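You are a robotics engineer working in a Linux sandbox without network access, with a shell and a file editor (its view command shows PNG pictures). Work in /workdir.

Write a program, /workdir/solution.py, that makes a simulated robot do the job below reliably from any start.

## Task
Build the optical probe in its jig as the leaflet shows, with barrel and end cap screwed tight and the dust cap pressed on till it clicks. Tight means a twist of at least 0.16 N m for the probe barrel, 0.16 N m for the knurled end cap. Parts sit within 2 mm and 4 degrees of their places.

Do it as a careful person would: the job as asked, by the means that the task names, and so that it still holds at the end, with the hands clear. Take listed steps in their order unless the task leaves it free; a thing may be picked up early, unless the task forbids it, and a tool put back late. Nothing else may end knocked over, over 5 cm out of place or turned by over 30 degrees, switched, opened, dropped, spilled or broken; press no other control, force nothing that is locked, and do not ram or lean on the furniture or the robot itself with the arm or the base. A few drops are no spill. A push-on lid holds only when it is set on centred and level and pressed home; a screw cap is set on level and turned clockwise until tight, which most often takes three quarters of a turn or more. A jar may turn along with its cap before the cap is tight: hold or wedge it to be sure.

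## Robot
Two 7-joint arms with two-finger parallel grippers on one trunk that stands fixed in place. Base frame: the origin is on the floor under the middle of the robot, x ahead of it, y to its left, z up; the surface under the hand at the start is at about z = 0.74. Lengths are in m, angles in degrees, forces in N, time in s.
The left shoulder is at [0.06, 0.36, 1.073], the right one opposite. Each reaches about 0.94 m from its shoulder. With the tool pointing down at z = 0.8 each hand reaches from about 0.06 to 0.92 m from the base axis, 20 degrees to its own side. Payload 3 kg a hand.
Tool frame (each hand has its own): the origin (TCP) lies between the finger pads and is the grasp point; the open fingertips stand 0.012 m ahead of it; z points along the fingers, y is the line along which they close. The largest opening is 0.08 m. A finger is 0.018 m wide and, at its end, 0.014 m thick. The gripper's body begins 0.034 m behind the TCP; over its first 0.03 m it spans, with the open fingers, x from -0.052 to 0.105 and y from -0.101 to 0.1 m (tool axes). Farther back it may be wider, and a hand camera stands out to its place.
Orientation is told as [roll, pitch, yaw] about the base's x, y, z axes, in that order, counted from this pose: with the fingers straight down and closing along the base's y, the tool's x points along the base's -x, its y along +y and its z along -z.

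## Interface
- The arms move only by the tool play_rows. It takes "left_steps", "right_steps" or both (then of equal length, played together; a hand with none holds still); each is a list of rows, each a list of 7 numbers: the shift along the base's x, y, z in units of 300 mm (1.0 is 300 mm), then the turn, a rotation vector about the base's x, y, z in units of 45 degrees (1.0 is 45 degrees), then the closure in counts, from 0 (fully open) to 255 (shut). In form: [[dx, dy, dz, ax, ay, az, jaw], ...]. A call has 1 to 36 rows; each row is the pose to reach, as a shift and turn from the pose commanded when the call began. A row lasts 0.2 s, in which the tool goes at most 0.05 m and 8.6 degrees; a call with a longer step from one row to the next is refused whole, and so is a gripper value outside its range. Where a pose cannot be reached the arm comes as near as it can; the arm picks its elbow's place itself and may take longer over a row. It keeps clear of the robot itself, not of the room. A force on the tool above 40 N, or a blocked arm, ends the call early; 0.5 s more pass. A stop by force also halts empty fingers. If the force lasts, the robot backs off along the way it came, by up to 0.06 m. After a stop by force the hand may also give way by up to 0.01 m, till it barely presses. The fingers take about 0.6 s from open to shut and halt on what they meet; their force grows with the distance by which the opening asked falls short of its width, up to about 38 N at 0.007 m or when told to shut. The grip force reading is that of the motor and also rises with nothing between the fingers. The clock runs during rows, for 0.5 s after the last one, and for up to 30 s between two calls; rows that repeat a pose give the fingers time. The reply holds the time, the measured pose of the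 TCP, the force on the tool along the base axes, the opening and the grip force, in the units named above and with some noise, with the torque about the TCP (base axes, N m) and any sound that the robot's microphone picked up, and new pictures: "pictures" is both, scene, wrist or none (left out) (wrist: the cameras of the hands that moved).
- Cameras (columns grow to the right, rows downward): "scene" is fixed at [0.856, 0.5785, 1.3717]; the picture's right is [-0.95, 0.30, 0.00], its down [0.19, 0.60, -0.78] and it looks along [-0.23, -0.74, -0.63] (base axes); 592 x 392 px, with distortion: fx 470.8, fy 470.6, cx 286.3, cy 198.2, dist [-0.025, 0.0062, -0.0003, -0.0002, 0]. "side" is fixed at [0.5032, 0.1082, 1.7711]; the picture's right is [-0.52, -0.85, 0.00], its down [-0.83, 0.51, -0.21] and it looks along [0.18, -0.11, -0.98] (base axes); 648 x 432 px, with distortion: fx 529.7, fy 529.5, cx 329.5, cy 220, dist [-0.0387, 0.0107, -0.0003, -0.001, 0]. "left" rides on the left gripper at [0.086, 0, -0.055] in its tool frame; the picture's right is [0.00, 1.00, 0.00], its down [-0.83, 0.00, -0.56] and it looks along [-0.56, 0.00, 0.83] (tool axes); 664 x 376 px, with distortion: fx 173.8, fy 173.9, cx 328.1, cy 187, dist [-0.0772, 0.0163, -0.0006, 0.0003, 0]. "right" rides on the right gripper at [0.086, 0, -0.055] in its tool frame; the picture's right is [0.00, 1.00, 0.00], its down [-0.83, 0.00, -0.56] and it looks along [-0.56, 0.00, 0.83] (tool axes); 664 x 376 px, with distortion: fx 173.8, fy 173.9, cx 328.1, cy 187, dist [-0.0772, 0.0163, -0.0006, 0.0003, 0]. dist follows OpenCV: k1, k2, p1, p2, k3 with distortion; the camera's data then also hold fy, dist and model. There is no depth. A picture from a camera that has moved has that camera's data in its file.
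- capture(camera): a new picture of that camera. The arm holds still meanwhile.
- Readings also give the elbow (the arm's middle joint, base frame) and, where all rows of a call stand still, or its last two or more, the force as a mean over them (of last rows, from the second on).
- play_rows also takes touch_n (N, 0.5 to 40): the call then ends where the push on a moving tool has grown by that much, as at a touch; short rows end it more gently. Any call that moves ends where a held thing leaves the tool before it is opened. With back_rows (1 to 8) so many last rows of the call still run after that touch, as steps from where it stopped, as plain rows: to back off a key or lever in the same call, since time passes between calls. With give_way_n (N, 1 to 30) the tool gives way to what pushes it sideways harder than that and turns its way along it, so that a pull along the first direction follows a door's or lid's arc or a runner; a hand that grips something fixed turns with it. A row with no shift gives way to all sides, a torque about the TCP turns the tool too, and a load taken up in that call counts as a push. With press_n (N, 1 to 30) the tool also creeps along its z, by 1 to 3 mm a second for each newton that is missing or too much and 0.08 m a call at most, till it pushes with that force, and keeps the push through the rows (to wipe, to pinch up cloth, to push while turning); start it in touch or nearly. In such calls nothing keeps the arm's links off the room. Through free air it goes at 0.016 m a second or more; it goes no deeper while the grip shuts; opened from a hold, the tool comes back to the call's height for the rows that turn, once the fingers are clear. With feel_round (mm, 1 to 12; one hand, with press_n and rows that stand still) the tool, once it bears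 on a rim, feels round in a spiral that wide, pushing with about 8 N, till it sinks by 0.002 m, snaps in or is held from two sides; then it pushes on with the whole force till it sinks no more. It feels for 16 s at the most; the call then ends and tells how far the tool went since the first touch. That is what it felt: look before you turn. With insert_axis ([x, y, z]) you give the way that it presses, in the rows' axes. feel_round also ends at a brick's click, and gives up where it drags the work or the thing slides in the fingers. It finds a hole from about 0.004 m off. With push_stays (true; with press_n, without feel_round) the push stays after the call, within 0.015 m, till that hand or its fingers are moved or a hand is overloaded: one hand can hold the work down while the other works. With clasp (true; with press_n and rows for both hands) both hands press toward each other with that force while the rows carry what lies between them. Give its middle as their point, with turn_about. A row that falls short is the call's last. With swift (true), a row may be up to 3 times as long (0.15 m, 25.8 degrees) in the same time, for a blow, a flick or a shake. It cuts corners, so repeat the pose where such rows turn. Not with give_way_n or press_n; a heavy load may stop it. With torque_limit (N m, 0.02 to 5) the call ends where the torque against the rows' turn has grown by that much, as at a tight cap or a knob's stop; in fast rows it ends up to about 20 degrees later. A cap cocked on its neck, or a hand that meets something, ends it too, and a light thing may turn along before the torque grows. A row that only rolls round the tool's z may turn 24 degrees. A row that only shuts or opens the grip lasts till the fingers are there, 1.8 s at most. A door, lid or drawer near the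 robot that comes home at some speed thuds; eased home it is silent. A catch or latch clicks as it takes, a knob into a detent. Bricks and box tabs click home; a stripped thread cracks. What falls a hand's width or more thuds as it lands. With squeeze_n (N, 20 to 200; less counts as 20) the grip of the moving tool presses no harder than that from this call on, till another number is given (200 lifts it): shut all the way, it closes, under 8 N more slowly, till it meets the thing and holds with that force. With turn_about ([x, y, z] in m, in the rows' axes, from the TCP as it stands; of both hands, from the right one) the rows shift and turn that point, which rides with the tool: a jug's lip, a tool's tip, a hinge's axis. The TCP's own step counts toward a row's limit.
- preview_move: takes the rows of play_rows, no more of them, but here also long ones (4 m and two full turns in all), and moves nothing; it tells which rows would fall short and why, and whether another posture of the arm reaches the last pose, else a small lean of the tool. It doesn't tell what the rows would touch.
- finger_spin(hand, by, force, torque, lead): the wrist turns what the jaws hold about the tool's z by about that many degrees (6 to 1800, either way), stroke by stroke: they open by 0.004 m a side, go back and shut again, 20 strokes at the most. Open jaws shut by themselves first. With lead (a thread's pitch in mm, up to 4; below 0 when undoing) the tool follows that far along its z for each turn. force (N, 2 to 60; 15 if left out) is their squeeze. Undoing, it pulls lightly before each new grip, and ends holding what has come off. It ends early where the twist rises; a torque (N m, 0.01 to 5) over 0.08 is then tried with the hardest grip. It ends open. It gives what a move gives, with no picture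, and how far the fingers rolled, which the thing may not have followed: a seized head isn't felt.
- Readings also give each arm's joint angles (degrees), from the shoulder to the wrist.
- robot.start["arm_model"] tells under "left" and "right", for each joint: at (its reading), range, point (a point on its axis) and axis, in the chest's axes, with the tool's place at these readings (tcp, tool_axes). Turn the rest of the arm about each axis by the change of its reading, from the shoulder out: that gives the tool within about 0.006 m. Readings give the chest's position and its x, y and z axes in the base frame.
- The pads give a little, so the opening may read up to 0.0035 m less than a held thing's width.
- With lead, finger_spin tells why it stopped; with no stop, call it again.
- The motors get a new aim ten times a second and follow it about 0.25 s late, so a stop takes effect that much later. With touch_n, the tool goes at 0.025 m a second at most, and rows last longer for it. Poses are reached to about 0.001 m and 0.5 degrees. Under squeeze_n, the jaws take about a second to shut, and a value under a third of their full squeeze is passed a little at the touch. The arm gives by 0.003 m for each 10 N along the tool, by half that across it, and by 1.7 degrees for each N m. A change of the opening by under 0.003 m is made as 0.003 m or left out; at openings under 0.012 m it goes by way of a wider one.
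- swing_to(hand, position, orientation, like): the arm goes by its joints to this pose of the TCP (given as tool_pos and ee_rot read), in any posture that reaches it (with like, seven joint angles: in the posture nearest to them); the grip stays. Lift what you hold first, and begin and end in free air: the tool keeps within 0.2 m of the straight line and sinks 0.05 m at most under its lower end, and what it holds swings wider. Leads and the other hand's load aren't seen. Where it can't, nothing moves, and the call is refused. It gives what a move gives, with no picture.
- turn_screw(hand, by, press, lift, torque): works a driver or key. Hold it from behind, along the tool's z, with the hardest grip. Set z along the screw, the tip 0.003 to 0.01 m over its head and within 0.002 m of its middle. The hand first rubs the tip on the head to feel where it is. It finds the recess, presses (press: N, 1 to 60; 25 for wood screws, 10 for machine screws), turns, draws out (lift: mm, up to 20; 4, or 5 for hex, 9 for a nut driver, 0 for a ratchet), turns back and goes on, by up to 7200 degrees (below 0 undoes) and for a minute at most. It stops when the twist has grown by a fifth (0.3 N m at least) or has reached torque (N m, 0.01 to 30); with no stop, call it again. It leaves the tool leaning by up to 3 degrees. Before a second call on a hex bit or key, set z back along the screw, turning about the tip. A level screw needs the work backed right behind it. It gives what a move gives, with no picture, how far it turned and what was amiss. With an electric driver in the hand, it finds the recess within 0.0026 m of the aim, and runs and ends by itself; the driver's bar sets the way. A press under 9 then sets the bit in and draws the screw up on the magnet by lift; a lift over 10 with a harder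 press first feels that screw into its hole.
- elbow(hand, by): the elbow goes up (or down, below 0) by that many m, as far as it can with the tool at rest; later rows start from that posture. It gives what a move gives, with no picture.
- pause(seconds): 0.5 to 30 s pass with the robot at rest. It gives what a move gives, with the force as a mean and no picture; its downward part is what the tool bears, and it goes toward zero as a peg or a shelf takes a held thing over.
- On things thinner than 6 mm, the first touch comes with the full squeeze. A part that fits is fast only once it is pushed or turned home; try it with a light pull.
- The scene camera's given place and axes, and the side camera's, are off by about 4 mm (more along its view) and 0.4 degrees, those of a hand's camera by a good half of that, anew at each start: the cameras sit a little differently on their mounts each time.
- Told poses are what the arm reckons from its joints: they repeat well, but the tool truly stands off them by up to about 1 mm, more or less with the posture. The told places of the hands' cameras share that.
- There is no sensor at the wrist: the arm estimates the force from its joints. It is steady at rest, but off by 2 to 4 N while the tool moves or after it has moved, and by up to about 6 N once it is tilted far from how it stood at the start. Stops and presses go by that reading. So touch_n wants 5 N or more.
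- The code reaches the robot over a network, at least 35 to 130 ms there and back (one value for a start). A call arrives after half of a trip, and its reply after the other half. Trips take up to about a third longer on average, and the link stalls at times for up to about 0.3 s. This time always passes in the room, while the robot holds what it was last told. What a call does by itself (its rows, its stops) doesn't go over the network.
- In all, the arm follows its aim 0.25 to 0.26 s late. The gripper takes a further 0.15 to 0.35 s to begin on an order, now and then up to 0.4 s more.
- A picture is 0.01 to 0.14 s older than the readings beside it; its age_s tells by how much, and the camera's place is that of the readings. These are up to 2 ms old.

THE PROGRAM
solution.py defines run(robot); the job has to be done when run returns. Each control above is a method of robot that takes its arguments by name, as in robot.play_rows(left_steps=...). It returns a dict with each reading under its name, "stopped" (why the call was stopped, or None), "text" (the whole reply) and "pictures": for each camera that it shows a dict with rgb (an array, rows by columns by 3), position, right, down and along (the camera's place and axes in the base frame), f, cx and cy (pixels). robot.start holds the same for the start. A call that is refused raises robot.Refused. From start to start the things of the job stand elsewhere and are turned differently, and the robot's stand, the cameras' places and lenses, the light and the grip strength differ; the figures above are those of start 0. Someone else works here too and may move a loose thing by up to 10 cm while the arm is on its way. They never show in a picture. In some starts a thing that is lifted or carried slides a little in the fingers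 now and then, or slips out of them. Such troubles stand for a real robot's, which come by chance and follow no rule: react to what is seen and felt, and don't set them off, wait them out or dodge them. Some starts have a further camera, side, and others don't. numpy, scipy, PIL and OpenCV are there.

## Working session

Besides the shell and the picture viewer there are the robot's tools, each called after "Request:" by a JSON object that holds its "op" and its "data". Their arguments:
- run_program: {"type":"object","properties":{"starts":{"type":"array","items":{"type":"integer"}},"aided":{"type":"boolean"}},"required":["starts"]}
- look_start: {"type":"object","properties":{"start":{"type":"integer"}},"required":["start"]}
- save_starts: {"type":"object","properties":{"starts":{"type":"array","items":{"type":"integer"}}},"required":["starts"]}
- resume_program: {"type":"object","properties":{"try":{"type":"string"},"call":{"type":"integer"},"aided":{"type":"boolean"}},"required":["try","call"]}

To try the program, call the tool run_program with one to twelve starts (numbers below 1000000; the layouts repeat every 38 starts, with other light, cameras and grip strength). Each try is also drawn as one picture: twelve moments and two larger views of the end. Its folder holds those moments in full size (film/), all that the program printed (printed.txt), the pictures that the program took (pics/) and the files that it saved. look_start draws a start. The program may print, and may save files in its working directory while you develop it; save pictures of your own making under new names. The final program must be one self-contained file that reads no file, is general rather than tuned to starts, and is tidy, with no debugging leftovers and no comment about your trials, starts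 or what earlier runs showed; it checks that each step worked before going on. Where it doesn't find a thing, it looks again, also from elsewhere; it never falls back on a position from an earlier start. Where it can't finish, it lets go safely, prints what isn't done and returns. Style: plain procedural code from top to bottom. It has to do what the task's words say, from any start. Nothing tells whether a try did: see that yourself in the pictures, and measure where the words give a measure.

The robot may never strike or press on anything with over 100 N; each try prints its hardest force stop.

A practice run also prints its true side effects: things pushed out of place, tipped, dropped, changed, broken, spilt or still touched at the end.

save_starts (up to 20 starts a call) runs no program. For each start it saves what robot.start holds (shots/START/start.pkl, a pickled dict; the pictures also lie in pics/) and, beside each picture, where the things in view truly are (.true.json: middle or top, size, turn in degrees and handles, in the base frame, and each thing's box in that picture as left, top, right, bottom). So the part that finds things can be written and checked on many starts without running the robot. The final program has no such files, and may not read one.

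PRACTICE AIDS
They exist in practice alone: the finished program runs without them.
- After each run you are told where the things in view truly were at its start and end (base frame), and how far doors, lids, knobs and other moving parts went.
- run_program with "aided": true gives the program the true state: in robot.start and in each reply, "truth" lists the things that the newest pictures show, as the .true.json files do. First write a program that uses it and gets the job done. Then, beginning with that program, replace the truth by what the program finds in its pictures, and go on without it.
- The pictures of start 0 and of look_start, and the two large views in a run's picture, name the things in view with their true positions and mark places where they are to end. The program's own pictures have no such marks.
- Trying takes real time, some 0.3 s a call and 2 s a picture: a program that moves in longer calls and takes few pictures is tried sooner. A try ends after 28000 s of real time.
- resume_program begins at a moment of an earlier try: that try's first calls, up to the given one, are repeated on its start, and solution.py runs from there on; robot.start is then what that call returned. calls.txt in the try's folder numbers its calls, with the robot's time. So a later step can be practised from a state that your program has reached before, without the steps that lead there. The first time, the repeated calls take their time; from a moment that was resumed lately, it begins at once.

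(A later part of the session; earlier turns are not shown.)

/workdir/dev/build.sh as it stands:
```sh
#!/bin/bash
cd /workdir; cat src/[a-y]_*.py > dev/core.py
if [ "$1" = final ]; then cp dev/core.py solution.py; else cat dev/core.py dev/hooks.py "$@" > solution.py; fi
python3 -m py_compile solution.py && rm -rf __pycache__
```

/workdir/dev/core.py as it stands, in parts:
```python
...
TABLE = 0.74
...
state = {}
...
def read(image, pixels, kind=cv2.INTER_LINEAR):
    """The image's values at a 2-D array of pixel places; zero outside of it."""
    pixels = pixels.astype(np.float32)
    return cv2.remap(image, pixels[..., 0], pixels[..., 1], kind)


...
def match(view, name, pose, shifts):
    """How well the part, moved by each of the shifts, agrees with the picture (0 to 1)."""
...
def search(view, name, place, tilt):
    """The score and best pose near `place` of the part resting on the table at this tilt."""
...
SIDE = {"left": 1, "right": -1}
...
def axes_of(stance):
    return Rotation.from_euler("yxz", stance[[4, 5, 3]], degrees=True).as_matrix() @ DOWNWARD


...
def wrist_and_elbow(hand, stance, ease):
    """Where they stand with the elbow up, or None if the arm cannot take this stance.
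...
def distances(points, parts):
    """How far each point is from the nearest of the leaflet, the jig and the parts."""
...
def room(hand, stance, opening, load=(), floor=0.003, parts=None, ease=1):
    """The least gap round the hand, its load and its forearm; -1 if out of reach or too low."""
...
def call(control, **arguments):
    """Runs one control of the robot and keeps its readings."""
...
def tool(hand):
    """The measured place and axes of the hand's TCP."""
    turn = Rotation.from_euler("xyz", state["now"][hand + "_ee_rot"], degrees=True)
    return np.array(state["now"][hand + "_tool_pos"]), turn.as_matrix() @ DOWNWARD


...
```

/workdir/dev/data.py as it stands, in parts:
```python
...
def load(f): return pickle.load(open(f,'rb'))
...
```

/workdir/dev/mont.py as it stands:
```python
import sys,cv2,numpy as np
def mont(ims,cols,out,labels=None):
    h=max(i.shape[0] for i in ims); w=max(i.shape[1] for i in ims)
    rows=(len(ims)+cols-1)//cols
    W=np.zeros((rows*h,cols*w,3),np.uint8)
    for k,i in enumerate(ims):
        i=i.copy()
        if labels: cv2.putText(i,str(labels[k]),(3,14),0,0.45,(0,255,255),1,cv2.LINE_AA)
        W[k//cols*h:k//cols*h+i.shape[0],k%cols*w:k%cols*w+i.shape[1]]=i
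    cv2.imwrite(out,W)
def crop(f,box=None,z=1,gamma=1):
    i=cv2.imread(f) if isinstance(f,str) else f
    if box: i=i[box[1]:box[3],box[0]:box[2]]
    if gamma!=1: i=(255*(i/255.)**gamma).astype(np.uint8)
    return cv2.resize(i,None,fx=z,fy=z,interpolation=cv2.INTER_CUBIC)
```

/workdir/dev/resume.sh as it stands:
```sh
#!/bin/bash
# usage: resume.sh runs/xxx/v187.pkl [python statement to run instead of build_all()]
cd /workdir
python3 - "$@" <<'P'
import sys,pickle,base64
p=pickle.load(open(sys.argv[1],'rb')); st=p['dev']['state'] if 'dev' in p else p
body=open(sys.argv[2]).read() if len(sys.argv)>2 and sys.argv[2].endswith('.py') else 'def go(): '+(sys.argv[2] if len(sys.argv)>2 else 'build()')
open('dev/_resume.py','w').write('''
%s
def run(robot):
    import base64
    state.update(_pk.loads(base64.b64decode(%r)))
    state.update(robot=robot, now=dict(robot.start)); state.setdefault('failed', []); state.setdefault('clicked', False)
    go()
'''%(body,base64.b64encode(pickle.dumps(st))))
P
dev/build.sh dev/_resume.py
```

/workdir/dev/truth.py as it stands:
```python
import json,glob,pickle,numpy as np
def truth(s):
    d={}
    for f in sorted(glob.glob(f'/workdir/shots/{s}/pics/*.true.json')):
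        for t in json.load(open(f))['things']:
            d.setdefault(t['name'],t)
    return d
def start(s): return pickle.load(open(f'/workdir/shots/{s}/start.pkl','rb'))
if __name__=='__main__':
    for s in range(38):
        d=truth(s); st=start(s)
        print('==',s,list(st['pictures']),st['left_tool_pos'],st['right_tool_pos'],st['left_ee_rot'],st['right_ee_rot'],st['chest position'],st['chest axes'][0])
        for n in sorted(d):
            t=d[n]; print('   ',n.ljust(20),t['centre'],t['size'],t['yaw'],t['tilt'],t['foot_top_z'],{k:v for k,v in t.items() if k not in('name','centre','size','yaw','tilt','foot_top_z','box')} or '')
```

```bash
cd /workdir; head -30 runs/048_start34/log.txt | cut -c1-170; grep -E 'TROUBLE|LEANT|ELBOW|NO ROUTE' runs/048_start34/log.txt; tail -22 runs/048_start34/log.txt | cut -c1-170; cat dev/dry.py | head -80; cat dev/brief.sh
```

```text
  111.8   0  insert probe nose
  111.8   0    fetch probe nose
  111.8   0      locate probe nose
  111.8   0        hunt probe nose ()
  124.1   4        -> ([0.7009 -0.2926 0.7924] [0.0754 -0.4943 -0.866]) truth err [-1.3  0.3  0.2] tilt 148/150 az -95
  124.1   4      move_aside probe nose ([0.7009 -0.2926 0.7924] [0.0754 -0.4943 -0.866])
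  124.1   4        take right probe nose [0.7033 -0.3082 0.7692 -81.33 45 0]
  141.5  11          -> None grasp ([0.0275 -0 -0.0056] [-0.965 -0 0.2622]) o=0.0490
  141.5  11        put_down right [0.6603 -0.4065 0.767 85.24 -15 0]
  164.0  18      locate probe nose
  165.4  20        -> ([0.6587 -0.4382 0.7559] [0.0769 0.9304 0.3584]) truth err [2.5 1.6 0.7] tilt 75/69 az -84
  165.4  20      move_aside probe nose ([0.6587 -0.4382 0.7559] [0.0769 0.9304 0.3584])
  165.4  20        take right probe nose [0.6617 -0.401 0.7742 85.28 30 0]
  182.5  29          -> None grasp ([0.0236 0 0.0347] [-0.6266 0 -0.7793]) o=0.0482
  182.5  29        put_down right [0.6597 -0.4137 0.7892 85.24 -39 0]
  198.7  35      locate probe nose
  202.9  37        -> ([0.6582 -0.4101 0.74] [0 0 1]) truth err [0.2 0.9 0.5] tilt 0/0
  202.9  37      take right probe nose [0.6582 -0.4101 0.779 -4.784 0 0]
  217.1  46        -> None grasp ([-0.0003 0 0.0388] [0.0017 -0 -1]) o=0.0487
  217.1  46    key_in
  217.1  46      hex_yaw
  227.0  51        check_grasp
  227.0  52          ->  slid [-0.3  1.2 -0.2] truth err [-0.8  0.7  0.3] tilt 0/0
  229.8  54        check_grasp
  229.8  55          ->  slid [-0.3  1.3 -0.2] truth err [-0.5  1.2 -0.5] tilt 0/0
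  229.8  55        -> -21.79 truth -18.9
  234.3  58      press 10 10
  236.9  59        -> None togo 4.1 [0.6096 -0.0995 0.7949 -21.7 -0.1 -0.2] F[-0.1, 2.2, 1.1] o=0.0487
  236.9  59      pressed_in probe nose
  236.9  59        press 10 10
  603.0 284            LEANT ['the right wrist leant on something, up to 11 N']
  605.1 285            LEANT ['the right wrist leant on something, up to 17 N']
  940.6 366      locate dust cap
  943.9 368        -> ([0.6002 -0.2892 0.74] [0 0 1]) truth err [-0.8  0.8  0. ] tilt 0/0
  943.9 368      take right dust cap [0.6002 -0.2892 0.756 7.462 0 0]
  951.2 373        -> None grasp ([-0.0004 -0 0.0163] [0 -0 -1]) o=0.0168
  951.2 373    push_in dust cap
  962.6 379      check_grasp
  962.6 380        ->  slid [-0.4  1.   0.3] truth err [ 0.   0.3 -0.1] tilt 1/0
  969.0 385      pressed_in dust cap
  969.0 385        press 10 14
  972.4 386          -> None togo -0.6 [0.6098 -0.0993 0.9417 0.1995 -0.3 -0.1] F[-1.5, -0.8, 9.7] o=0.0168
  972.4 386        -> True 
  972.4 386    press 18 15
  976.0 387        ! play_rows  {'heard': 'snap'}
  976.0 387      -> None togo -1.9 [0.6101 -0.0992 0.9404 0.2003 -0.2 0.1] F[-1.8, -2.7, 19.1] o=0.0168
  979.2 389  finish dust cap
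  979.2 389    feel_top dust cap 28
  982.0 391      press 28 25
  987.6 392        -> None [0.6115 -0.0978 0.9574 0.2014 -0.2 0.4] F[-2.1, -0.8, 28.5] o=0.0000
  988.7 393      -> 0.0014 
  990.1 395    -> None off [ 0.07 -0.1 ] truth err [-0.3  0.9  0. ] tilt 0/0
  990.1 395  make_safe
  990.1 395  make_safe
import sys,time; sys.path.insert(0,'/workdir/dev')
from data import *
import core
def dry(s,shake=None,verbose=False):
    T=truth(s); log=[]
    setup('s%d'%s); state['jig']=np.array([round((J[s][0]-.01)*20)/20+.01,round(J[s][1]*20)/20,BOSS_TOP])
    now={}
    for h in SIDE: now.update({h+'_tool_pos':PARKING[h].copy(),h+'_ee_rot':np.zeros(3),h+'_opening':0.08})
    core.keep_elbow_up=lambda h:None
    state.update(now=now,failed=[],yaw={h:0 for h in SIDE},jaw={h:0 for h in SIDE},error={h:np.zeros(6) for h in SIDE})
    for n in ORDER:
        t=T[n]; state['loose'][n]=resting(n,t['centre'],leaning(t['yaw'],91) if n==BARREL else UP)
    rng=np.random.default_rng(shake)
    def call(control,**a):
        for h in SIDE:
            if h+'_steps' in a:
                r=np.array(a[h+'_steps'][-1]); now[h+'_tool_pos']=now[h+'_tool_pos']+r[:3]*.3
                now[h+'_ee_rot']=(Rotation.from_rotvec(r[3:6]*45,degrees=True)*Rotation.from_euler('xyz',now[h+'_ee_rot'],degrees=True)).as_euler('xyz',degrees=True)
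                now[h+'_opening']=0.08*(1-r[6]/255) if r[6]<255 else WIDTH[state['cur']]-.001
        return {'stopped':None}
    core.call=call; core.look=lambda h:{'place':tool(h)[0]+0.1*UP}; core.update_map=lambda v,*a:None; core.best_shift=lambda v,n,p,*a:(1,p)
    def take(h,n,st):
        state['cur']=n; _take(h,n,st); log.append('%s:%s%.0f/%.0f'%(n[:8],h[0],st[3],st[4]))
    def put_down(h,st):
        n=state['held'][h]; travel(h,raised(st,0.012)); shift(h,-0.012*UP); pose=held_pose(h)
        tilt = min(RESTS[n], key=lambda tilt: abs(tilt - angle_between(pose[1], UP)) - 30 * (tilt == 0))
        let_go(h, hull_of(n, pose)[:, 2].max() + 0.03 - tool(h)[0][2]); state['loose'][n]=resting(n, middle(n, pose), leaning(bearing(pose[1]), tilt))
        log[-1]+='>(%.2f %.2f %.0f/%.0f %d)'%(st[0],st[1],st[3],st[4],tilt)
    core.take=take; core.put_down=put_down; core.search=lambda v,n,pl,t:(1,state['loose'][n])
    try:
        for n in ORDER:
            clear_round_jig(n)
            if shake is not None and rng.random()<0.3:
                for _ in range(100):
                    d=rng.uniform(0.03,0.1)*heading(rng.uniform(0,360)); pose=(state['loose'][n][0]+d,state['loose'][n][1])
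                    if distances(hull_of(n,pose),{k:v for k,v in {**state['loose'],**state['built']}.items() if k!=n}).min()>0.012 and 0.36<middle(n,pose)[0]<0.9:
                        state['loose'][n]=pose; log.append('[%s moved to %.2f %.2f]'%(n[:8],*middle(n,pose)[:2])); break
            fetch(n); log.pop()
            bring_over(n,0,0.012); shift('right',-(0.012+SINK[n]*MM)*UP); let_go('right',0.03)
            pose=(seat_of(n),UP); look_at(top_of(n,pose),0.1); state['built'][n]=pose
        go_round('right',stance_at(PARKING['right']))
    except Trouble as t: log.append('FAIL at %s: %s'%(n,t)); log.append('| at %s axis %.0f leaf %s'%(middle(n,state['loose'][n])[:2],bearing(state['loose'][n][1]),np.array(state['leaflet'])) if n in state['loose'] else str(stance_of('right')))
    return log
_take=core.take
if __name__=='__main__':
    for s in (range(38) if sys.argv[1]=='all' else map(int,sys.argv[1].split(','))):
        t=time.time(); l=dry(s,int(sys.argv[2])+s if len(sys.argv)>2 else None); print(s,state['jig'][:2],'%.0fs'%(time.time()-t),*l,flush=True)
#!/bin/bash
# brief view of logs of the given run prefix
for d in /workdir/runs/$1*; do echo "== $d"; grep -E "TROUBLE|NO ROUTE|SOUND|!|spin|move_aside|hunt|feel_round|MISSING|truth -?[0-9]" $d/log.txt | sed -E 's/ +/ /g' | cut -c1-${2:-170}; done
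```

```bash
cd /workdir && grep -n -B8 -A12 LEANT runs/048_start34/log.txt | cut -c1-190; sed -n 338,344p runs/048_start34/calls.txt | cut -c1-200; grep -h "feel_top dust" -A4 runs/041_*/log.txt runs/037_*/log.txt | grep -E '^\s*[0-9.]+ +[0-9]+ +-> -?[0-9]' | awk '{print $NF}' | tr '\n' ' '
```

```text
176-  583.3 272      -> 0.001 
177-  584.8 274    -> None off [ 0.62 -0.4 ] truth err [-0.7  0.6  0. ] tilt 0/0
178-  584.8 274  insert probe barrel
179-  584.8 274    fetch probe barrel
180-  584.8 274      locate probe barrel
181-  587.4 276        -> ([0.6807 0.1576 0.7664] [-0.1051 -0.9943 -0.0175]) truth err [-0.6  1.5  0.3] tilt 91/91 az -0
182-  587.4 276      move_aside probe barrel ([0.6807 0.1576 0.7664] [-0.1051 -0.9943 -0.0175])
183-  587.4 276        take right probe barrel [0.6721 0.0761 0.7719 83.96 -20 0]
184:  603.0 284            LEANT ['the right wrist leant on something, up to 11 N']
185:  605.1 285            LEANT ['the right wrist leant on something, up to 17 N']
186-  605.1 285          -> None grasp ([-0.0737 0 0.0355] [0.9455 -0 -0.3256]) o=0.0487
187-  605.1 285        put_down right [0.5653 0.1052 0.8219 132 71 0]
188-  623.7 291      locate probe barrel
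189-  631.7 294        -> ([0.5696 0.099 0.74] [0 0 1]) truth err [-0.4  1.   0.5] tilt 0/0
190-  631.7 294      take right probe barrel [0.5696 0.099 0.846 -2.989 0 0]
191-  645.7 303        -> None grasp ([-0.0006 -0 0.106] [0.0052 0 -1]) o=0.0473
192-  645.7 303    push_in probe barrel
193-  652.3 305      check_grasp
194-  652.3 306        ->  slid [-0.6  0.8 -0. ] truth err [0.2 0.7 0. ] tilt 1/0
195-  658.8 311      pressed_in probe barrel
196-  658.8 311        press 10 24
197-  664.2 312          -> None togo 74.5 [0.6096 -0.0995 0.976 0.1 0.6 0] F[-0.8, -1.0, 1.9] o=0.0473
338 599.5 s play_rows
339 600.6 s play_rows
340 603.0 s play_rows
341 605.1 s play_rows
342 610.3 s play_rows
343 614.5 s play_rows
344 617.1 s play_rows
-0.0003 0.0004 0.0008 -0.0001 -0.0079 -0.0058 -2.22e-16 0.0001 -0.0051 -0.005 -0.0304 0.0007 0.0002 0.0004 0.0003 0.0011 0.0012 0.0006 0.0017 0.0004 0.0017 0.0005 0.0021 0.002 0.0017 0.0001 0.0004 0.0004 0.0001 
```

```bash
cd /workdir && cat > dev/t42.py <<'E'
import glob,re
for d in sorted(glob.glob('runs/03[57]_*')+glob.glob('runs/041_*')+glob.glob('runs/048_*')):
    L=open(d+'/log.txt').read().split('\n'); out=[]
    for i,l in enumerate(L):
        m=re.search(r'feel_top (.*) (\d+)$',l)
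        if m:
            for k in L[i+1:i+7]:
                v=re.search(r'-> (-?[0-9.e-]+) $',k)
                if v: out.append('%s%.1f'%('D' if 'dust' in l else 'E' if 'end cap' in l else 'B' if 'barrel' in l else '',1000*float(v.group(1)))); break
    print(d[5:],*out)
E
python3 dev/t42.py; cat > dev/go.py <<'E'
def go():
    r=call('capture',camera='scene')
    r=call('pause',seconds=0.5)
    print(r['text'])
    _pk.dump((r['right_joint angles'],r['right_elbow'],tool('right'),state['robot'].start.get('arm_model')),open('arm.pkl','wb'))
E
dev/resume.sh runs/048_start34/s274.pkl dev/go.py
```

```text
035_start10 0.7 0.8 0.9 0.8 0.7 0.9 -0.3 0.1 B0.1 E0.4 D0.5
035_start11 0.3 0.1 -0.1 -0.0 0.1 -0.3 -0.0 -0.0 B0.1 E0.1 D0.3
035_start13 -0.5 -0.7 -0.5 -1.0 -0.7 -0.6 -0.6 -0.7 B-0.7 E-0.5 D-0.3
035_start15 0.1 0.4 0.2 0.3 0.1 0.2 -0.0 -0.2 B-0.0 E-0.1 D-0.0
035_start17 -0.0 0.1 0.1 0.1 -0.4 0.1 0.1 -0.0 B-0.0 E0.1 D0.3
035_start18 0.8 0.7 0.9
035_start19 0.3 0.1 0.1 -0.2 -0.1 0.3 0.1 -0.3 B0.1 E0.3 D0.3
035_start20 -0.2 -0.3 -0.4 -0.5 -0.2 -0.4 -0.4 -0.5 B-0.4 E-0.3 D-0.2
035_start52 0.5 0.5 0.5 0.4 0.3 0.6 0.6 0.2 B0.3 E0.5 D0.8
035_start67 0.1 0.2 0.3 0.2 0.2 0.2 0.1 0.1 B-0.0 E0.4 D-0.0
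035_start8 -0.3 -0.1 -0.1 -0.0 -0.2 -0.1 -0.0 -0.2 B-0.2 E-0.4 D1.1
035_start9 0.4 0.2 0.2 0.3 -0.0 0.2 0.3 -0.1 B0.1 E0.2 D0.4
037_start18 0.7 0.5 0.7 0.6 0.9 0.7 0.9 0.6 B0.6 E0.9 D1.2
037_start21 0.4 0.2 0.5 0.5 0.4 0.7 0.5 0.4 B0.4
037_start22 0.3 0.3 0.5 0.3 0.6 0.3 0.3 0.1 B-0.0 E0.3 D0.6
037_start23 0.4 0.3 0.5 0.6 0.6 0.2 0.2 0.2 B0.1 E0.5 D1.7
037_start24 0.5 0.5 0.5 0.3 0.5 0.4 0.3 0.2 B0.4 E0.3 D0.4
037_start25 0.5 0.3 0.4 0.3 0.2 0.6 0.5 0.1 B0.1 E0.2 D1.7
037_start26 0.5 0.7 0.6 0.4 0.6 0.5 0.6 0.4 B0.3 E0.8 D0.5
037_start27 0.7 0.6 0.3 0.4 0.5 0.4 0.5 0.3 B0.6 E0.5 D2.1 D1.7
037_start28 -0.2 -0.5 -0.5 -0.5 -0.6 -0.6 -0.5 -1.1 B-0.2 E0.1 D0.1
037_start30 0.3 0.4 0.1 0.2 0.2 0.2 0.2 -0.0 B0.1 E0.3 D0.4
037_start31 0.3 0.3 0.1 -0.0 0.1 0.2 0.1 -0.0 B0.3 E0.3 D0.4
037_start32 -0.3 -0.0 -0.2 -0.4 -0.2 -0.0 -0.0 -0.2 B-0.2 E-0.2 D0.1
041_start116 -0.6 -0.7 -0.6 -0.8 -0.9 -1.0 -1.1 -0.8 B-0.5 E-0.7 D-0.3
041_start118 0.1 0.3 0.2 0.2 -0.2 0.2 0.3 -0.0 B0.2 E0.2 D0.4
041_start121 0.4 0.2 0.5 0.2 0.3 0.2 0.4 0.1 B0.3 E0.5 D0.8
041_start126 -0.2 -0.2 -0.3 -0.5 -0.1 -0.3 -0.2 -0.3 B-0.3 E-0.4 D-0.1
041_start147 -0.0 -0.0 -0.2 -0.0 -0.3 -0.0 -0.0 -0.2 B-0.2 E-0.2 D-5.8 D0.1
041_start200 0.4 0.4 0.3 0.3 0.3 0.1 0.2 -0.0 B0.3 E0.4 D-5.1 -3.2 -5.9 -4.8 -6.7
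041_start300 0.6 0.5 0.6 0.4 0.6 0.5 0.4 0.4 B0.1 E0.5 D0.7
041_start34
041_start35 -0.0 -0.1 0.1 -0.1 0.1 0.2 0.1 -0.1 B-0.2 E-0.1 D0.2
041_start36 0.1 0.2 0.3 0.1 0.1 0.1 0.1 -0.2 B0.3 E0.2 D0.4
041_start37 0.2 -0.0 -0.0 0.2 0.2 -0.0 0.1 -0.1 B-0.0 E0.1 D0.3
041_start400 1.0 0.9 0.9 0.9 0.9 0.5 0.9 0.5 B0.5 E1.0 D1.1
048_start34 1.1 0.9 1.2 0.9 1.0 1.1 1.0 1.0 B1.0 E1.2 D1.4
```

Request:
{"op": "resume_program", "data": {"try": "048_start34", "call": 340}}

```text
start 34: the program ran to its end; ended at 604 s after 2 calls; force stops 0; side effects: none; picture: runs/049_start34/film.png
truly, at the start (base frame, m): probe nose middle [0.689, -0.235, 0.764], turned 10.0 degrees; blue lens cell middle [0.613, -0.211, 0.751], turned 34.0 degrees; spacer tube middle [0.533, 0.031, 0.753], turned 24.0 degrees; red aperture stop middle [0.537, -0.328, 0.749], turned -156.0 degrees; green lens cell middle [0.67, 0.213, 0.75], turned 132.0 degrees; black baffle ring middle [0.504, -0.131, 0.749], turned 79.0 degrees; purple filter cell middle [0.476, 0.247, 0.749], turned 90.0 degrees; pressure ring middle [0.7, -0.343, 0.749], turned 132.0 degrees; probe barrel middle [0.675, 0.097, 0.765], turned -96.0 degrees; knurled end cap middle [0.447, -0.038, 0.757], turned 92.0 degrees; dust cap middle [0.729, -0.112, 0.75], turned 83.0 degrees
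truly, at the end (base frame, m): probe nose middle [0.61, -0.1, 0.776], turned 149.0 degrees; blue lens cell middle [0.61, -0.1, 0.806], turned 78.0 degrees; spacer tube middle [0.61, -0.1, 0.824], turned 29.0 degrees; red aperture stop middle [0.61, -0.1, 0.84], turned -162.0 degrees; green lens cell middle [0.61, -0.101, 0.853], turned 168.0 degrees; black baffle ring middle [0.61, -0.101, 0.867], turned 80.0 degrees; purple filter cell middle [0.61, -0.101, 0.879], turned 93.0 degrees; pressure ring middle [0.671, -0.298, 0.749], turned 143.0 degrees; probe barrel middle [0.675, 0.097, 0.765], turned -96.0 degrees; knurled end cap middle [0.447, -0.038, 0.757], turned 92.0 degrees; dust cap middle [0.601, -0.29, 0.75], turned 70.0 degrees; probe leaflet middle [0.912, -0.067, 0.873], turned -92.0 degrees
t: 603.9
left_tool_pos: [0.33, 0.3797, 1.3303]
left_ee_rot: [0.1, -0.1, -0.2]
left_contact_force: [-0.9, -0.4, 0.1]
left_mean force: [-0.88, -0.48, -0.13]
left_moment: [-0.01, -0.09, 0.0]
left_opening: 0.0554
left_gripper_force: 0.1
left_joint angles: [-0.2, -45.1, -2.0, 119.5, -1.5, 105.5, -2.3]
left_elbow: [-0.1051, 0.3621, 1.355]
right_tool_pos: [0.7131, -0.034, 0.7598]
right_ee_rot: [-0.1, -20.3, 83.9]
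right_contact_force: [-1.2, -1.7, 1.9]
right_mean force: [-1.17, -1.71, 1.77]
right_moment: [0.22, 0.06, -0.1]
right_opening: 0.0725
right_gripper_force: 0.1
right_joint angles: [-7.0, 63.2, 37.3, 86.7, -25.9, 31.9, -52.1]
right_elbow: [0.3748, -0.3479, 1.157]
chest position: [-0.0, -0.0001, 1.0731]
chest axes: [[1.0, 0.0, 0.0], [0.0, 1.0, 0.0], [0.0, 0.0, 1.0]]
```

```bash
cd /workdir/dev && cat > t43.py <<'E'
from data import *
st=load('../runs/048_start34/s274.pkl'); state.update(st)
s=np.array([0.6721,0.0761,0.7719,83.96,-20,0])
w,e=wrist_and_elbow('right',s,1); print(w,e,room('right',s,0.072))
fa=np.vstack([np.linspace(s[:3]-0.207*axes_of(s)[:,2],w,4),np.linspace(w,e,12)])
print(fa[:8]); print(distances(fa,state['built'])[:10])
s2=np.array([0.7131,-0.034,0.7598,83.9,-20.3,0]); print(wrist_and_elbow('right',s2,0))
j,el,t,am=load('../runs/049_start34/arm.pkl')
am=am or start(34)['arm_model']; A=am['right']
def fk(j):
    R=np.eye(3); T=np.zeros(3); pts=[]
    J=A['joints'] if 'joints' in A else A
    for q,jt in zip(j,J):
        p=R@np.array(jt['point'])+T; a=R@np.array(jt['axis']); pts.append((p+[0,0,1.0731],a))
        Q=Rotation.from_rotvec(a*(q-jt['at']),degrees=True).as_matrix(); R=Q@R; T=Q@(T-p)+p
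    return pts
for p,a in fk(j): print(p,a)
E
python3 t43.py; cat ../runs/049_start34/printed.txt | head -3; tail -5 ../runs/049_start34/calls.txt; ls ../runs/049_start34/pics | tail -3
```

```text
[ 0.581 -0.019  0.954] [ 0.317 -0.193  1.187] 0.003932526885813619
[[ 0.665  0.006  0.966]
 [ 0.637 -0.003  0.962]
 [ 0.609 -0.011  0.958]
 [ 0.581 -0.019  0.954]
 [ 0.581 -0.019  0.954]
 [ 0.557 -0.035  0.975]
 [ 0.533 -0.051  0.997]
 [ 0.509 -0.066  1.018]]
[0.118 0.101 0.089 0.085 0.085 0.098 0.119 0.145 0.174 0.205]
(array([ 0.618, -0.114,  0.948]), array([ 0.338, -0.238,  1.194]))
t: 603.9
left_tool_pos: [0.33, 0.3797, 1.3303]
left_ee_rot: [0.1, -0.1, -0.2]
338 599.1 s play_rows
339 600.3 s play_rows
340 602.6 s play_rows
341 602.7 s capture
342 603.9 s pause
385_scene.json
385_scene.pngTraceback (most recent call last):
  File "/workdir/dev/t43.py", line 17, in <module>
    for p,a in fk(j): print(p,a)
               ~~^^^
  File "/workdir/dev/t43.py", line 14, in fk
    p=R@np.array(jt['point'])+T; a=R@np.array(jt['axis']); pts.append((p+[0,0,1.0731],a))
                 ~~^^^^^^^^^
TypeError: string indices must be integers, not 'str'
```

View /workdir/runs/049_start34/film.png

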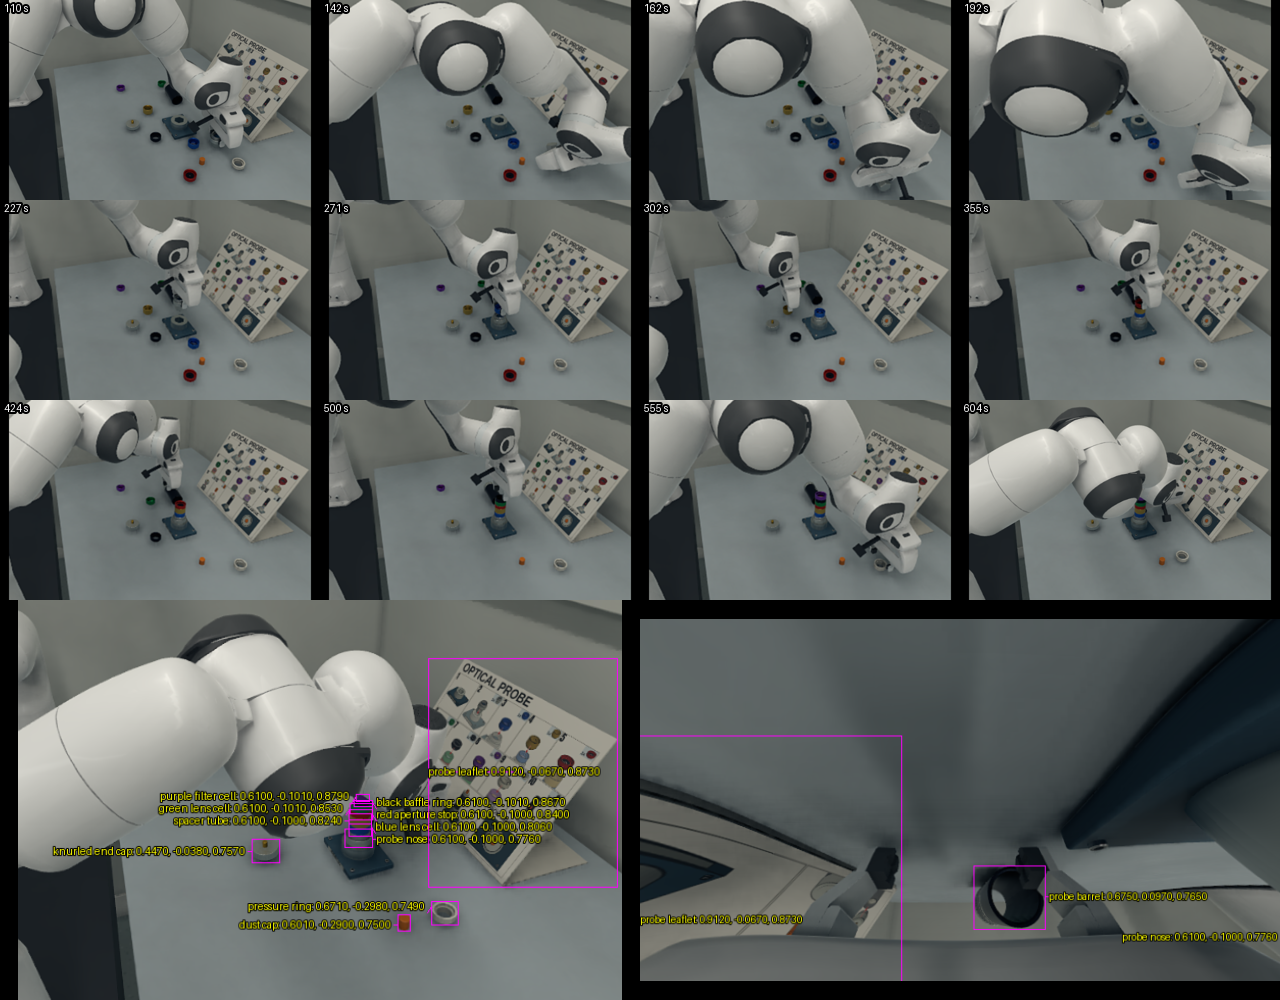

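```bash
cd /workdir/dev && python3 -c "
from data import *
print(start(34)['arm_model']['right'])"; cat ../runs/049_start34/printed.txt | grep -i leant; grep -l LEANT ../runs/*/log.txt
```

```text
{'at': [10.61, -8.9, 5.03, 131.34, 0.89, 57.42, 15.17], 'range': [[-164.0, 164.0], [-99.0, 99.0], [-164.0, 164.0], [6.0, 174.0], [-164.0, 164.0], [-33.0, 179.0], [-209.0, 119.0]], 'point': [[0.06, -0.36, 0.0], [0.06, -0.36, 0.0], [0.012, -0.369, 0.3122], [0.0904, -0.3469, 0.3249], [0.4456, -0.2498, 0.1883], [0.4456, -0.2498, 0.1883], [0.5308, -0.2269, 0.0815]], 'axis': [[0.0, 0.0, 1.0], [-0.1842, 0.9829, 0.0], [-0.152, -0.0285, 0.988], [-0.2686, 0.9632, -0.0136], [0.8146, 0.2196, -0.5369], [-0.2606, 0.9654, -0.0005], [0.0019, 0.0, -1.0]], 'slides': [False, False, False, False, False, False, False], 'tcp': [0.531, -0.2269, -0.0185], 'tool_axes': [[-1.0, 0.0011, -0.0019], [0.0011, 1.0, 0.0], [0.0019, 0.0, -1.0]]}
../runs/044_start37/log.txt
../runs/048_start34/log.txt
```

```bash
cd /workdir/dev && cat > t43.py <<'E'
from data import *
st=load('../runs/048_start34/s274.pkl'); state.update(st)
s2=np.array([0.7131,-0.034,0.7598,83.9,-20.3,0]); print(wrist_and_elbow('right',s2,0))
j,el,t,am=load('../runs/049_start34/arm.pkl')
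A=start(34)['arm_model']['right']
def fk(j):
    R=np.eye(3); T=np.zeros(3); pts=[]
    for q,at,point,axis in zip(j,A['at'],A['point'],A['axis']):
        p=R@np.array(point)+T; a=R@np.array(axis); pts.append((p+[0,0,1.0731],a))
        Q=Rotation.from_rotvec(a*(q-at),degrees=True).as_matrix(); R=Q@R; T=Q@(T-p)+p
    return pts
for p,a in fk(j)[3:]: print(p,a)
print(start(34)['arm_model']['left']['range'])
E
python3 t43.py; cd ..; python3 -c "
import cv2,numpy as np
a=cv2.imread('start0/pics/000_scene.png');b=cv2.imread('start0/pics/000_side.png')
cv2.imwrite('/tmp/a.png',np.hstack([a,cv2.resize(b,(588,392))]))"
```

```text
(array([ 0.618, -0.114,  0.948]), array([ 0.338, -0.238,  1.194]))
[ 0.375 -0.348  1.157] [-0.174  0.823  0.541]
[ 0.631 -0.149  0.935] [ 0.48   0.551 -0.683]
[ 0.631 -0.149  0.935] [-0.532  0.802  0.272]
[ 0.709 -0.069  0.854] [ 0.039  0.344 -0.938]
[[-164.0, 164.0], [-99.0, 99.0], [-164.0, 164.0], [6.0, 174.0], [-164.0, 164.0], [-33.0, 179.0], [-209.0, 119.0]]
```

View /tmp/a.png

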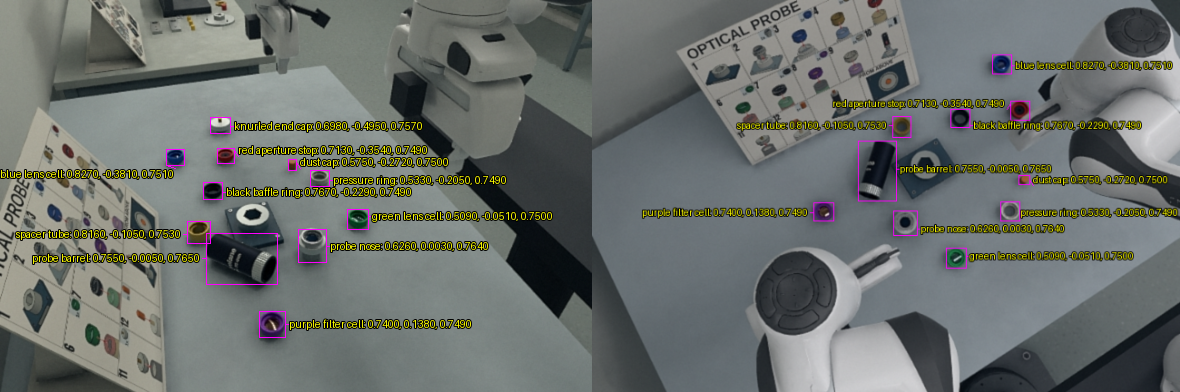

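```bash
cd /workdir/dev && python3 -c "
from data import *
from collections import Counter
for h in SIDE: print(h,Counter(str(start(s)['arm_model'][h]['range'][6])+str(np.round(start(s)['arm_model'][h]['axis'][6])) for s in range(38)))
for s in (0,5,34):
  for h in SIDE: print(s,h,start(s)[h+'_joint angles'],start(s)[h+'_ee_rot'],start(s)['arm_model'][h]['at'])
"; cd ..; grep -hE "(take|put_down) left" runs/03[57]_*/log.txt runs/041_*/log.txt | cut -c12-110
```

```text
left Counter({'[-209.0, 119.0][-0.  0.  1.]': 13, '[-209.0, 119.0][0. 0. 1.]': 11, '[-209.0, 119.0][ 0. -0.  1.]': 8, '[-209.0, 119.0][-0. -0.  1.]': 6})
right Counter({'[-209.0, 119.0][ 0.  0. -1.]': 16, '[-209.0, 119.0][-0.  0. -1.]': 11, '[-209.0, 119.0][-0. -0. -1.]': 7, '[-209.0, 119.0][ 0. -0. -1.]': 4})
0 left [15.7, -4.3, 5.0, 122.5, 0.4, 61.7, 20.5] [0.0, 0.0, 0.0] [15.71, -4.28, 4.97, 122.53, 0.42, 61.75, 20.46]
0 right [5.4, 5.4, 3.4, 121.4, -0.4, 53.3, 9.0] [0.0, 0.0, -0.1] [5.35, 5.37, 3.38, 121.39, -0.37, 53.28, 9.0]
5 left [6.3, -17.9, 8.6, 139.7, 3.2, 58.1, 13.0] [-0.1, 0.0, 0.1] [6.33, -17.92, 8.59, 139.67, 3.17, 58.08, 12.95]
5 right [10.1, -11.2, 6.6, 139.7, 1.6, 51.4, 15.6] [0.0, 0.0, 0.0] [10.1, -11.21, 6.62, 139.74, 1.64, 51.41, 15.58]
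34 left [5.9, 0.3, 2.3, 116.6, 0.1, 63.2, 8.2] [-0.1, 0.0, 0.1] [5.86, 0.27, 2.26, 116.56, 0.08, 63.16, 8.18]
34 right [10.6, -8.9, 5.0, 131.3, 0.9, 57.4, 15.2] [0.0, -0.1, -0.1] [10.61, -8.9, 5.03, 131.34, 0.89, 57.42, 15.17]
        take left purple filter cell [0.5441 0.3582 0.76 -0.2122 0 0]
        put_down left [0.45 0.22 0.76 10.25 0 0]
        take left purple filter cell [0.5054 0.2941 0.76 6.581 0 0]
        put_down left [0.45 0.22 0.76 10.25 0 0]
        take left probe barrel [0.7613 0.2662 0.7665 45.9 30 0]
        put_down left [0.5409 0.1318 0.846 -115.6 -61 0]
        take left dust cap [0.7015 -0.0226 0.756 14.19 0 0]
        put_down left [0.63 0.04 0.756 0.69 0 0]
        take left purple filter cell [0.6982 0.1858 0.76 -0.2642 0 0]
        put_down left [0.6 0.07 0.76 1.763 0 0]
        take left probe barrel [0.7912 0.0988 0.7674 -66.23 0 0]
        put_down left [0.6307 0.0413 0.7674 -119.3 0 0]
        take left probe barrel [0.6094 -0.0067 0.7665 -119 30 0]
        put_down left [0.6011 0.0117 0.846 -122.9 -61 0]
        take left spacer tube [0.5727 0.3143 0.763 -5.089 0 0]
        put_down left [0.45 0.22 0.763 -19.75 0 0]
        take left green lens cell [0.7135 0.109 0.76 -6.011 0 0]
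        put_down left [0.57 0.1 0.76 2.987 0 0]
        take left purple filter cell [0.7769 0.0832 0.76 -36.11 0 0]
        put_down left [0.57 0.07 0.76 -29.62 0 0]
        take left purple filter cell [0.6464 -0.0045 0.76 -76.86 0 0]
        put_down left [0.57 0.07 0.76 -89.62 0 0]
    take left green lens cell [0.8361 0.2356 0.76 -24.1 0 0]
    put_down left [0.48 0.19 0.76 -22.04 0 0]
        take left probe barrel [0.7562 0.0922 0.7665 -20.87 10 0]
        put_down left [0.5091 0.1282 0.8478 -117.1 -76 0]
    take left spacer tube [0.8143 0.0703 0.763 -21.01 -10 0]
    put_down left [0.57 0.1 0.763 -117 -10 0]
        take left spacer tube [0.7847 0.0207 0.7573 -10.09 -10 0]
        put_down left [0.54 0.1 0.7573 -118.4 -10 0]
    put_down left [0.5399 0.0999 0.7578 -118.4 -9.315 0]
        take left purple filter cell [0.7549 0.2888 0.76 -50.85 0 0]
        put_down left [0.57 0.1 0.76 -57.01 0 0]
        take left probe barrel [0.7565 0.215 0.7665 83.21 40 0]
        put_down left [0.6009 0.0718 0.846 -118.2 -51 0]
        take left purple filter cell [0.6517 0.2756 0.76 6.885 0 0]
        put_down left [0.45 0.22 0.76 10.25 0 0]
    take left green lens cell [0.7823 0.0007 0.76 -71.45 -10 0]
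    put_down left [0.57 -0.05 0.76 -68.8 -10 0]
        take left probe nose [0.7953 0.1917 0.779 2.106 0 0]
        put_down left [0.57 0.1 0.779 -27.01 0 0]
        take left spacer tube [0.7221 0.1267 0.763 -4.412 0 0]
        put_down left [0.54 0.13 0.763 4.398 0 0]
        take left probe nose [0.8024 0.2043 0.779 3.153 0 0]
        put_down left [0.57 0.1 0.779 2.987 0 0]
        take left green lens cell [0.7093 0.1954 0.76 0.7771 0 0]
        put_down left [0.57 0.1 0.76 2.987 0 0]
        take left spacer tube [0.7857 0.1408 0.763 -1.808 0 0]
        put_down left [0.63 0.04 0.763 0.69 0 0]
        take left purple filter cell [0.6192 0.2005 0.76 -0.9218 0 0]
        put_down left [0.54 0.13 0.76 4.398 0 0]
    take left spacer tube [0.8152 0.0706 0.763 -35.97 -10 0]
    put_down left [0.57 0.1 0.763 -117 -10 0]
        take left purple filter cell [0.7208 0.1044 0.76 -6.148 0 0]
        put_down left [0.57 0.1 0.76 -87.01 0 0]
        take left probe barrel [0.4869 -0.0178 0.7665 -165.2 40 0]
        put_down left [0.4513 0.0115 0.846 -131.9 -51 0]
        take left spacer tube [0.7524 0.1965 0.763 1.716 0 0]
        put_down left [0.57 0.1 0.763 2.987 0 0]
        take left knurled end cap [0.7362 -0.0194 0.76 0.7065 0 0]
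        put_down left [0.57 0.1 0.76 2.987 0 0]
        take left purple filter cell [0.7366 0.2214 0.76 3.427 0 0]
        put_down left [0.51 0.16 0.76 6.037 0 0]
        take left probe barrel [0.5983 0.1585 0.7665 81.61 40 0]
        put_down left [0.5409 0.1318 0.846 -115.6 -51 0]
        take left probe barrel [0.7865 0.0695 0.7669 -98.51 0 0]
        put_down left [0.5894 0.0502 0.7669 -118.2 0 0]
        take left probe barrel [0.582 0.0284 0.7665 -117.3 30 0]
        put_down left [0.571 0.0717 0.846 -119.6 -61 0]
    take left spacer tube [0.8358 0.214 0.763 -10.65 -10 0]
    put_down left [0.54 0.13 0.763 -25.6 -10 0]
        take left probe barrel [0.7404 0.1172 0.7665 95.03 40 0]
        put_down left [0.5409 0.1318 0.846 -115.6 -51 0]
        take left probe barrel [0.8022 0.1589 0.7678 -32.21 0 0]
        put_down left [0.6425 0.0622 0.7678 -119.3 0 0]
        take left probe barrel [0.6048 -0.0036 0.7665 -119.1 30 0]
        put_down left [0.6011 0.0117 0.846 -122.9 -61 0]
        take left probe barrel [0.659 0.0783 0.7665 19.35 40 0]
        put_down left [0.541 0.1018 0.846 -118.4 -51 0]
        take left spacer tube [0.8155 0.1958 0.763 2.737 0 0]
        put_down left [0.54 0.13 0.763 4.398 0 0]
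        take left probe barrel [0.6958 0.0439 0.7665 -13.93 20 0]
        put_down left [0.631 0.0417 0.846 -119.3 -71 0]
        take left probe nose [0.7457 0.1657 0.779 -0.8193 0 0]
        put_down left [0.48 0.19 0.779 7.964 0 0]
        take left pressure ring [0.7453 0.0363 0.76 -10.28 0 0]
        put_down left [0.51 0.16 0.76 36.04 0 0]
        take left probe barrel [0.5476 0.2692 0.7665 -32.84 -10 0]
        put_down left [0.4808 0.1919 0.8478 -112 76 0]
        take left blue lens cell [0.7276 0.1077 0.76 -5.702 0 0]
        put_down left [0.57 0.1 0.76 2.987 0 0]
        take left spacer tube [0.7587 0.2008 0.763 -12.84 0 0]
        put_down left [0.57 0.1 0.763 -27.01 0 0]
        take left spacer tube [0.7406 0.1234 0.757 -4.17 0 0]
        put_down left [0.57 0.1 0.757 62.99 0 0]
        take left probe barrel [0.825 0.0567 0.7689 -78.01 0 16]
        put_down left [0.5607 0.0795 0.7688 -117 0 0]
        take left probe barrel [0.5478 0.0576 0.7665 -116.2 30 0]
        put_down left [0.541 0.0717 0.846 -121.1 -61 0]
        take left probe barrel [0.5544 -0.1458 0.7665 -165.1 30 0]
        put_down left [0.5414 -0.1386 0.846 -136.2 -61 0]
        take left spacer tube [0.6422 0.3244 0.763 -3.497 0 0]
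        put_down left [0.48 0.19 0.763 7.964 0 0]
        take left green lens cell [0.6275 0.1846 0.76 -2.176 0 0]
        put_down left [0.54 0.13 0.76 34.4 0 0]
        take left probe barrel [0.4162 -0.0168 0.7665 -161.7 30 0]
        put_down left [0.4215 -0.0186 0.846 -136.5 -61 0]
        take left probe barrel [0.5025 -0.1203 0.7665 -111.3 40 0]
        put_down left [0.4216 -0.1388 0.846 -144.2 -51 0]
        take left probe barrel [0.7238 0.2141 0.7719 -163.1 -20 0]
        put_down left [0.5732 0.1062 0.8219 62.99 71 0]
        take left spacer tube [0.6569 0.262 0.763 5.675 0 0]
        put_down left [0.54 0.13 0.763 4.398 0 0]
        take left probe barrel [0.8043 0.1317 0.7669 10.7 0 0]
        put_down left [0.5802 0.12 0.7669 62.99 0 0]
        take left probe barrel [0.5885 0.1473 0.7665 62.92 40 0]
        put_down left [0.5709 0.1018 0.846 -117 -51 0]
        take left purple filter cell [0.5429 0.3576 0.76 -0.2802 0 0]
        put_down left [0.45 0.22 0.76 10.25 0 0]
        take left purple filter cell [0.5269 0.3303 0.76 -3.635 0 0]
        put_down left [0.45 0.22 0.76 10.25 0 0]
        take left probe barrel [0.7639 0.2647 0.7665 45.93 30 0]
        put_down left [0.5409 0.1318 0.846 -115.6 -61 0]
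        take left green lens cell [0.6708 0.2143 0.76 -58.42 0 0]
        put_down left [0.54 0.13 0.76 -55.6 0 0]
        take left green lens cell [0.7616 0.1173 0.76 -4.078 0 0]
        put_down left [0.57 0.1 0.76 2.987 0 0]
        take left probe barrel [0.5209 0.2638 0.7665 -108.8 40 0]
        put_down left [0.4507 0.2219 0.846 -109.7 -51 0]
        take left spacer tube [0.7116 0.2391 0.763 4.494 0 0]
        put_down left [0.54 0.13 0.763 4.398 0 0]
        take left green lens cell [0.7827 0.1162 0.76 -3.645 0 0]
        put_down left [0.57 0.04 0.76 27.89 0 0]
        take left probe nose [0.8417 0.0846 0.779 -4.411 -20 0]
        put_down left [0.54 0.07 0.779 -1.139 -20 0]
        take left purple filter cell [0.6527 0.2735 0.76 6.701 0 0]
        put_down left [0.45 0.22 0.76 10.25 0 0]
```

```bash
cd /workdir/dev && cat > t44.py <<'E'
from data import *
import re
rows=[]
for d in sorted(glob.glob('../runs/03[57]_*')+glob.glob('../runs/041_*')+glob.glob('../runs/048_*')):
    S={int(f.split('/s')[-1][:-4]):f for f in glob.glob(d+'/s[0-9]*.pkl')}
    for l in open(d+'/log.txt'):
        m=re.match(r' *[\d.]+ +(\d+) +(take|put_down) (left|right) (.*)\[(.*)\]',l)
        if not m: continue
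        n=int(m.group(1)); ks=[k for k in S if k<=n] or [min(S)]
        st=load(S[max(ks)]); state.update(st)
        s=np.array(m.group(5).split(),float); h=m.group(3); arm=wrist_and_elbow(h,s,0)
        if arm is None: continue
        along=axes_of(s)[:,2]; joint=s[:3]-0.207*along; hs=arm[0]+np.cross(joint-arm[0],along)*0.082/0.088
        g=distances(np.array([hs]),st['built'])[0]-0.05; g0=distances(np.vstack([np.linspace(joint,arm[0],4),np.linspace(*arm,12)]),st['built']).min()-0.06
        rows.append((hs[2]-TABLE-0.05,g,g0,d[8:],m.group(2),h,m.group(4),s))
print(len(rows))
for k,t in enumerate(['table','bulge-things','wrist-things']):
    print(t)
    for r in sorted(rows,key=lambda r:r[k])[:9]: print('  %.3f %.3f %.3f'%r[:3],*r[3:])
E
python3 t44.py
```

```text
726
table
  0.075 0.209 0.171 037_start30 take right probe barrel  [  0.693   0.161   0.766 174.6    40.      0.   ]
  0.077 0.474 0.445 041_start147 put_down right  [  0.506   0.163   0.774 139.1    60.      0.   ]
  0.083 0.337 0.298 037_start31 put_down right  [  0.536   0.104   0.774 133.8    60.      0.   ]
  0.086 0.466 0.432 041_start147 put_down right  [  0.508   0.161   0.768 139.1    55.      0.   ]
  0.087 0.351 0.337 041_start126 put_down right  [  0.596   0.075   0.822 128.5    71.      0.   ]
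  0.088 0.282 0.273 048_start34 put_down right  [  0.565   0.105   0.822 132.     71.      0.   ]
  0.088 0.315 0.313 041_start300 put_down right  [  0.535   0.135   0.822 135.6    71.      0.   ]
  0.088 0.094 0.079 041_start147 take right dust cap  [  0.854  -0.098   0.759 168.3    30.      0.   ]
  0.089 0.078 0.120 035_start19 take right pressure ring  [  0.893  -0.194   0.76  161.3    30.      0.   ]
bulge-things
  0.154 0.005 0.031 035_start52 take right probe barrel  [  0.87   -0.171   0.769 -76.7     0.     16.   ]
  0.177 0.012 0.057 041_start126 take right knurled end cap  [ 0.796 -0.269  0.76   7.021  0.     0.   ]
  0.173 0.018 0.086 041_start400 take right dust cap  [ 0.739 -0.251  0.756 -5.879  0.     0.   ]
  0.173 0.019 0.087 035_start20 take right dust cap  [ 0.739 -0.249  0.756 -5.688  0.     0.   ]
  0.177 0.021 0.074 041_start36 take right knurled end cap  [ 0.837 -0.282  0.76   5.751  0.     0.   ]
  0.173 0.024 0.093 035_start67 take right dust cap  [ 0.751 -0.319  0.756  3.388  0.     0.   ]
  0.177 0.027 0.083 041_start36 take right knurled end cap  [ 0.838 -0.293  0.76   4.939  0.     0.   ]
  0.177 0.028 0.053 037_start24 take right pressure ring  [ 0.779 -0.117  0.76   3.722  0.     0.   ]
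  0.177 0.028 0.049 035_start67 take right pressure ring  [ 0.785 -0.218  0.76  -3.95   0.     0.   ]
wrist-things
  0.177 0.045 0.024 035_start11 take right knurled end cap  [ 0.664 -0.237  0.76  86.55   0.     0.   ]
  0.190 0.114 0.025 048_start34 take right probe barrel  [  0.672   0.076   0.772  83.96  -20.      0.   ]
  0.190 0.114 0.025 041_start300 take right probe barrel  [  0.673   0.077   0.772  83.86  -20.      0.   ]
  0.155 0.080 0.025 035_start15 take right probe barrel  [  0.775  -0.021   0.769  35.94    0.    -16.   ]
  0.208 0.119 0.029 035_start67 take right probe barrel  [  0.659   0.002   0.766 -55.15   20.      0.   ]
  0.261 0.149 0.030 035_start9 put_down right  [  0.571   0.038   0.846 128.1   -61.      0.   ]
  0.154 0.005 0.031 035_start52 take right probe barrel  [  0.87   -0.171   0.769 -76.7     0.     16.   ]
  0.177 0.121 0.033 041_start121 take right blue lens cell  [ 0.796 -0.358  0.76  45.18   0.     0.   ]
  0.201 0.129 0.033 041_start400 take right probe barrel  [  0.621   0.108   0.766 -75.77   30.      0.   ]
```

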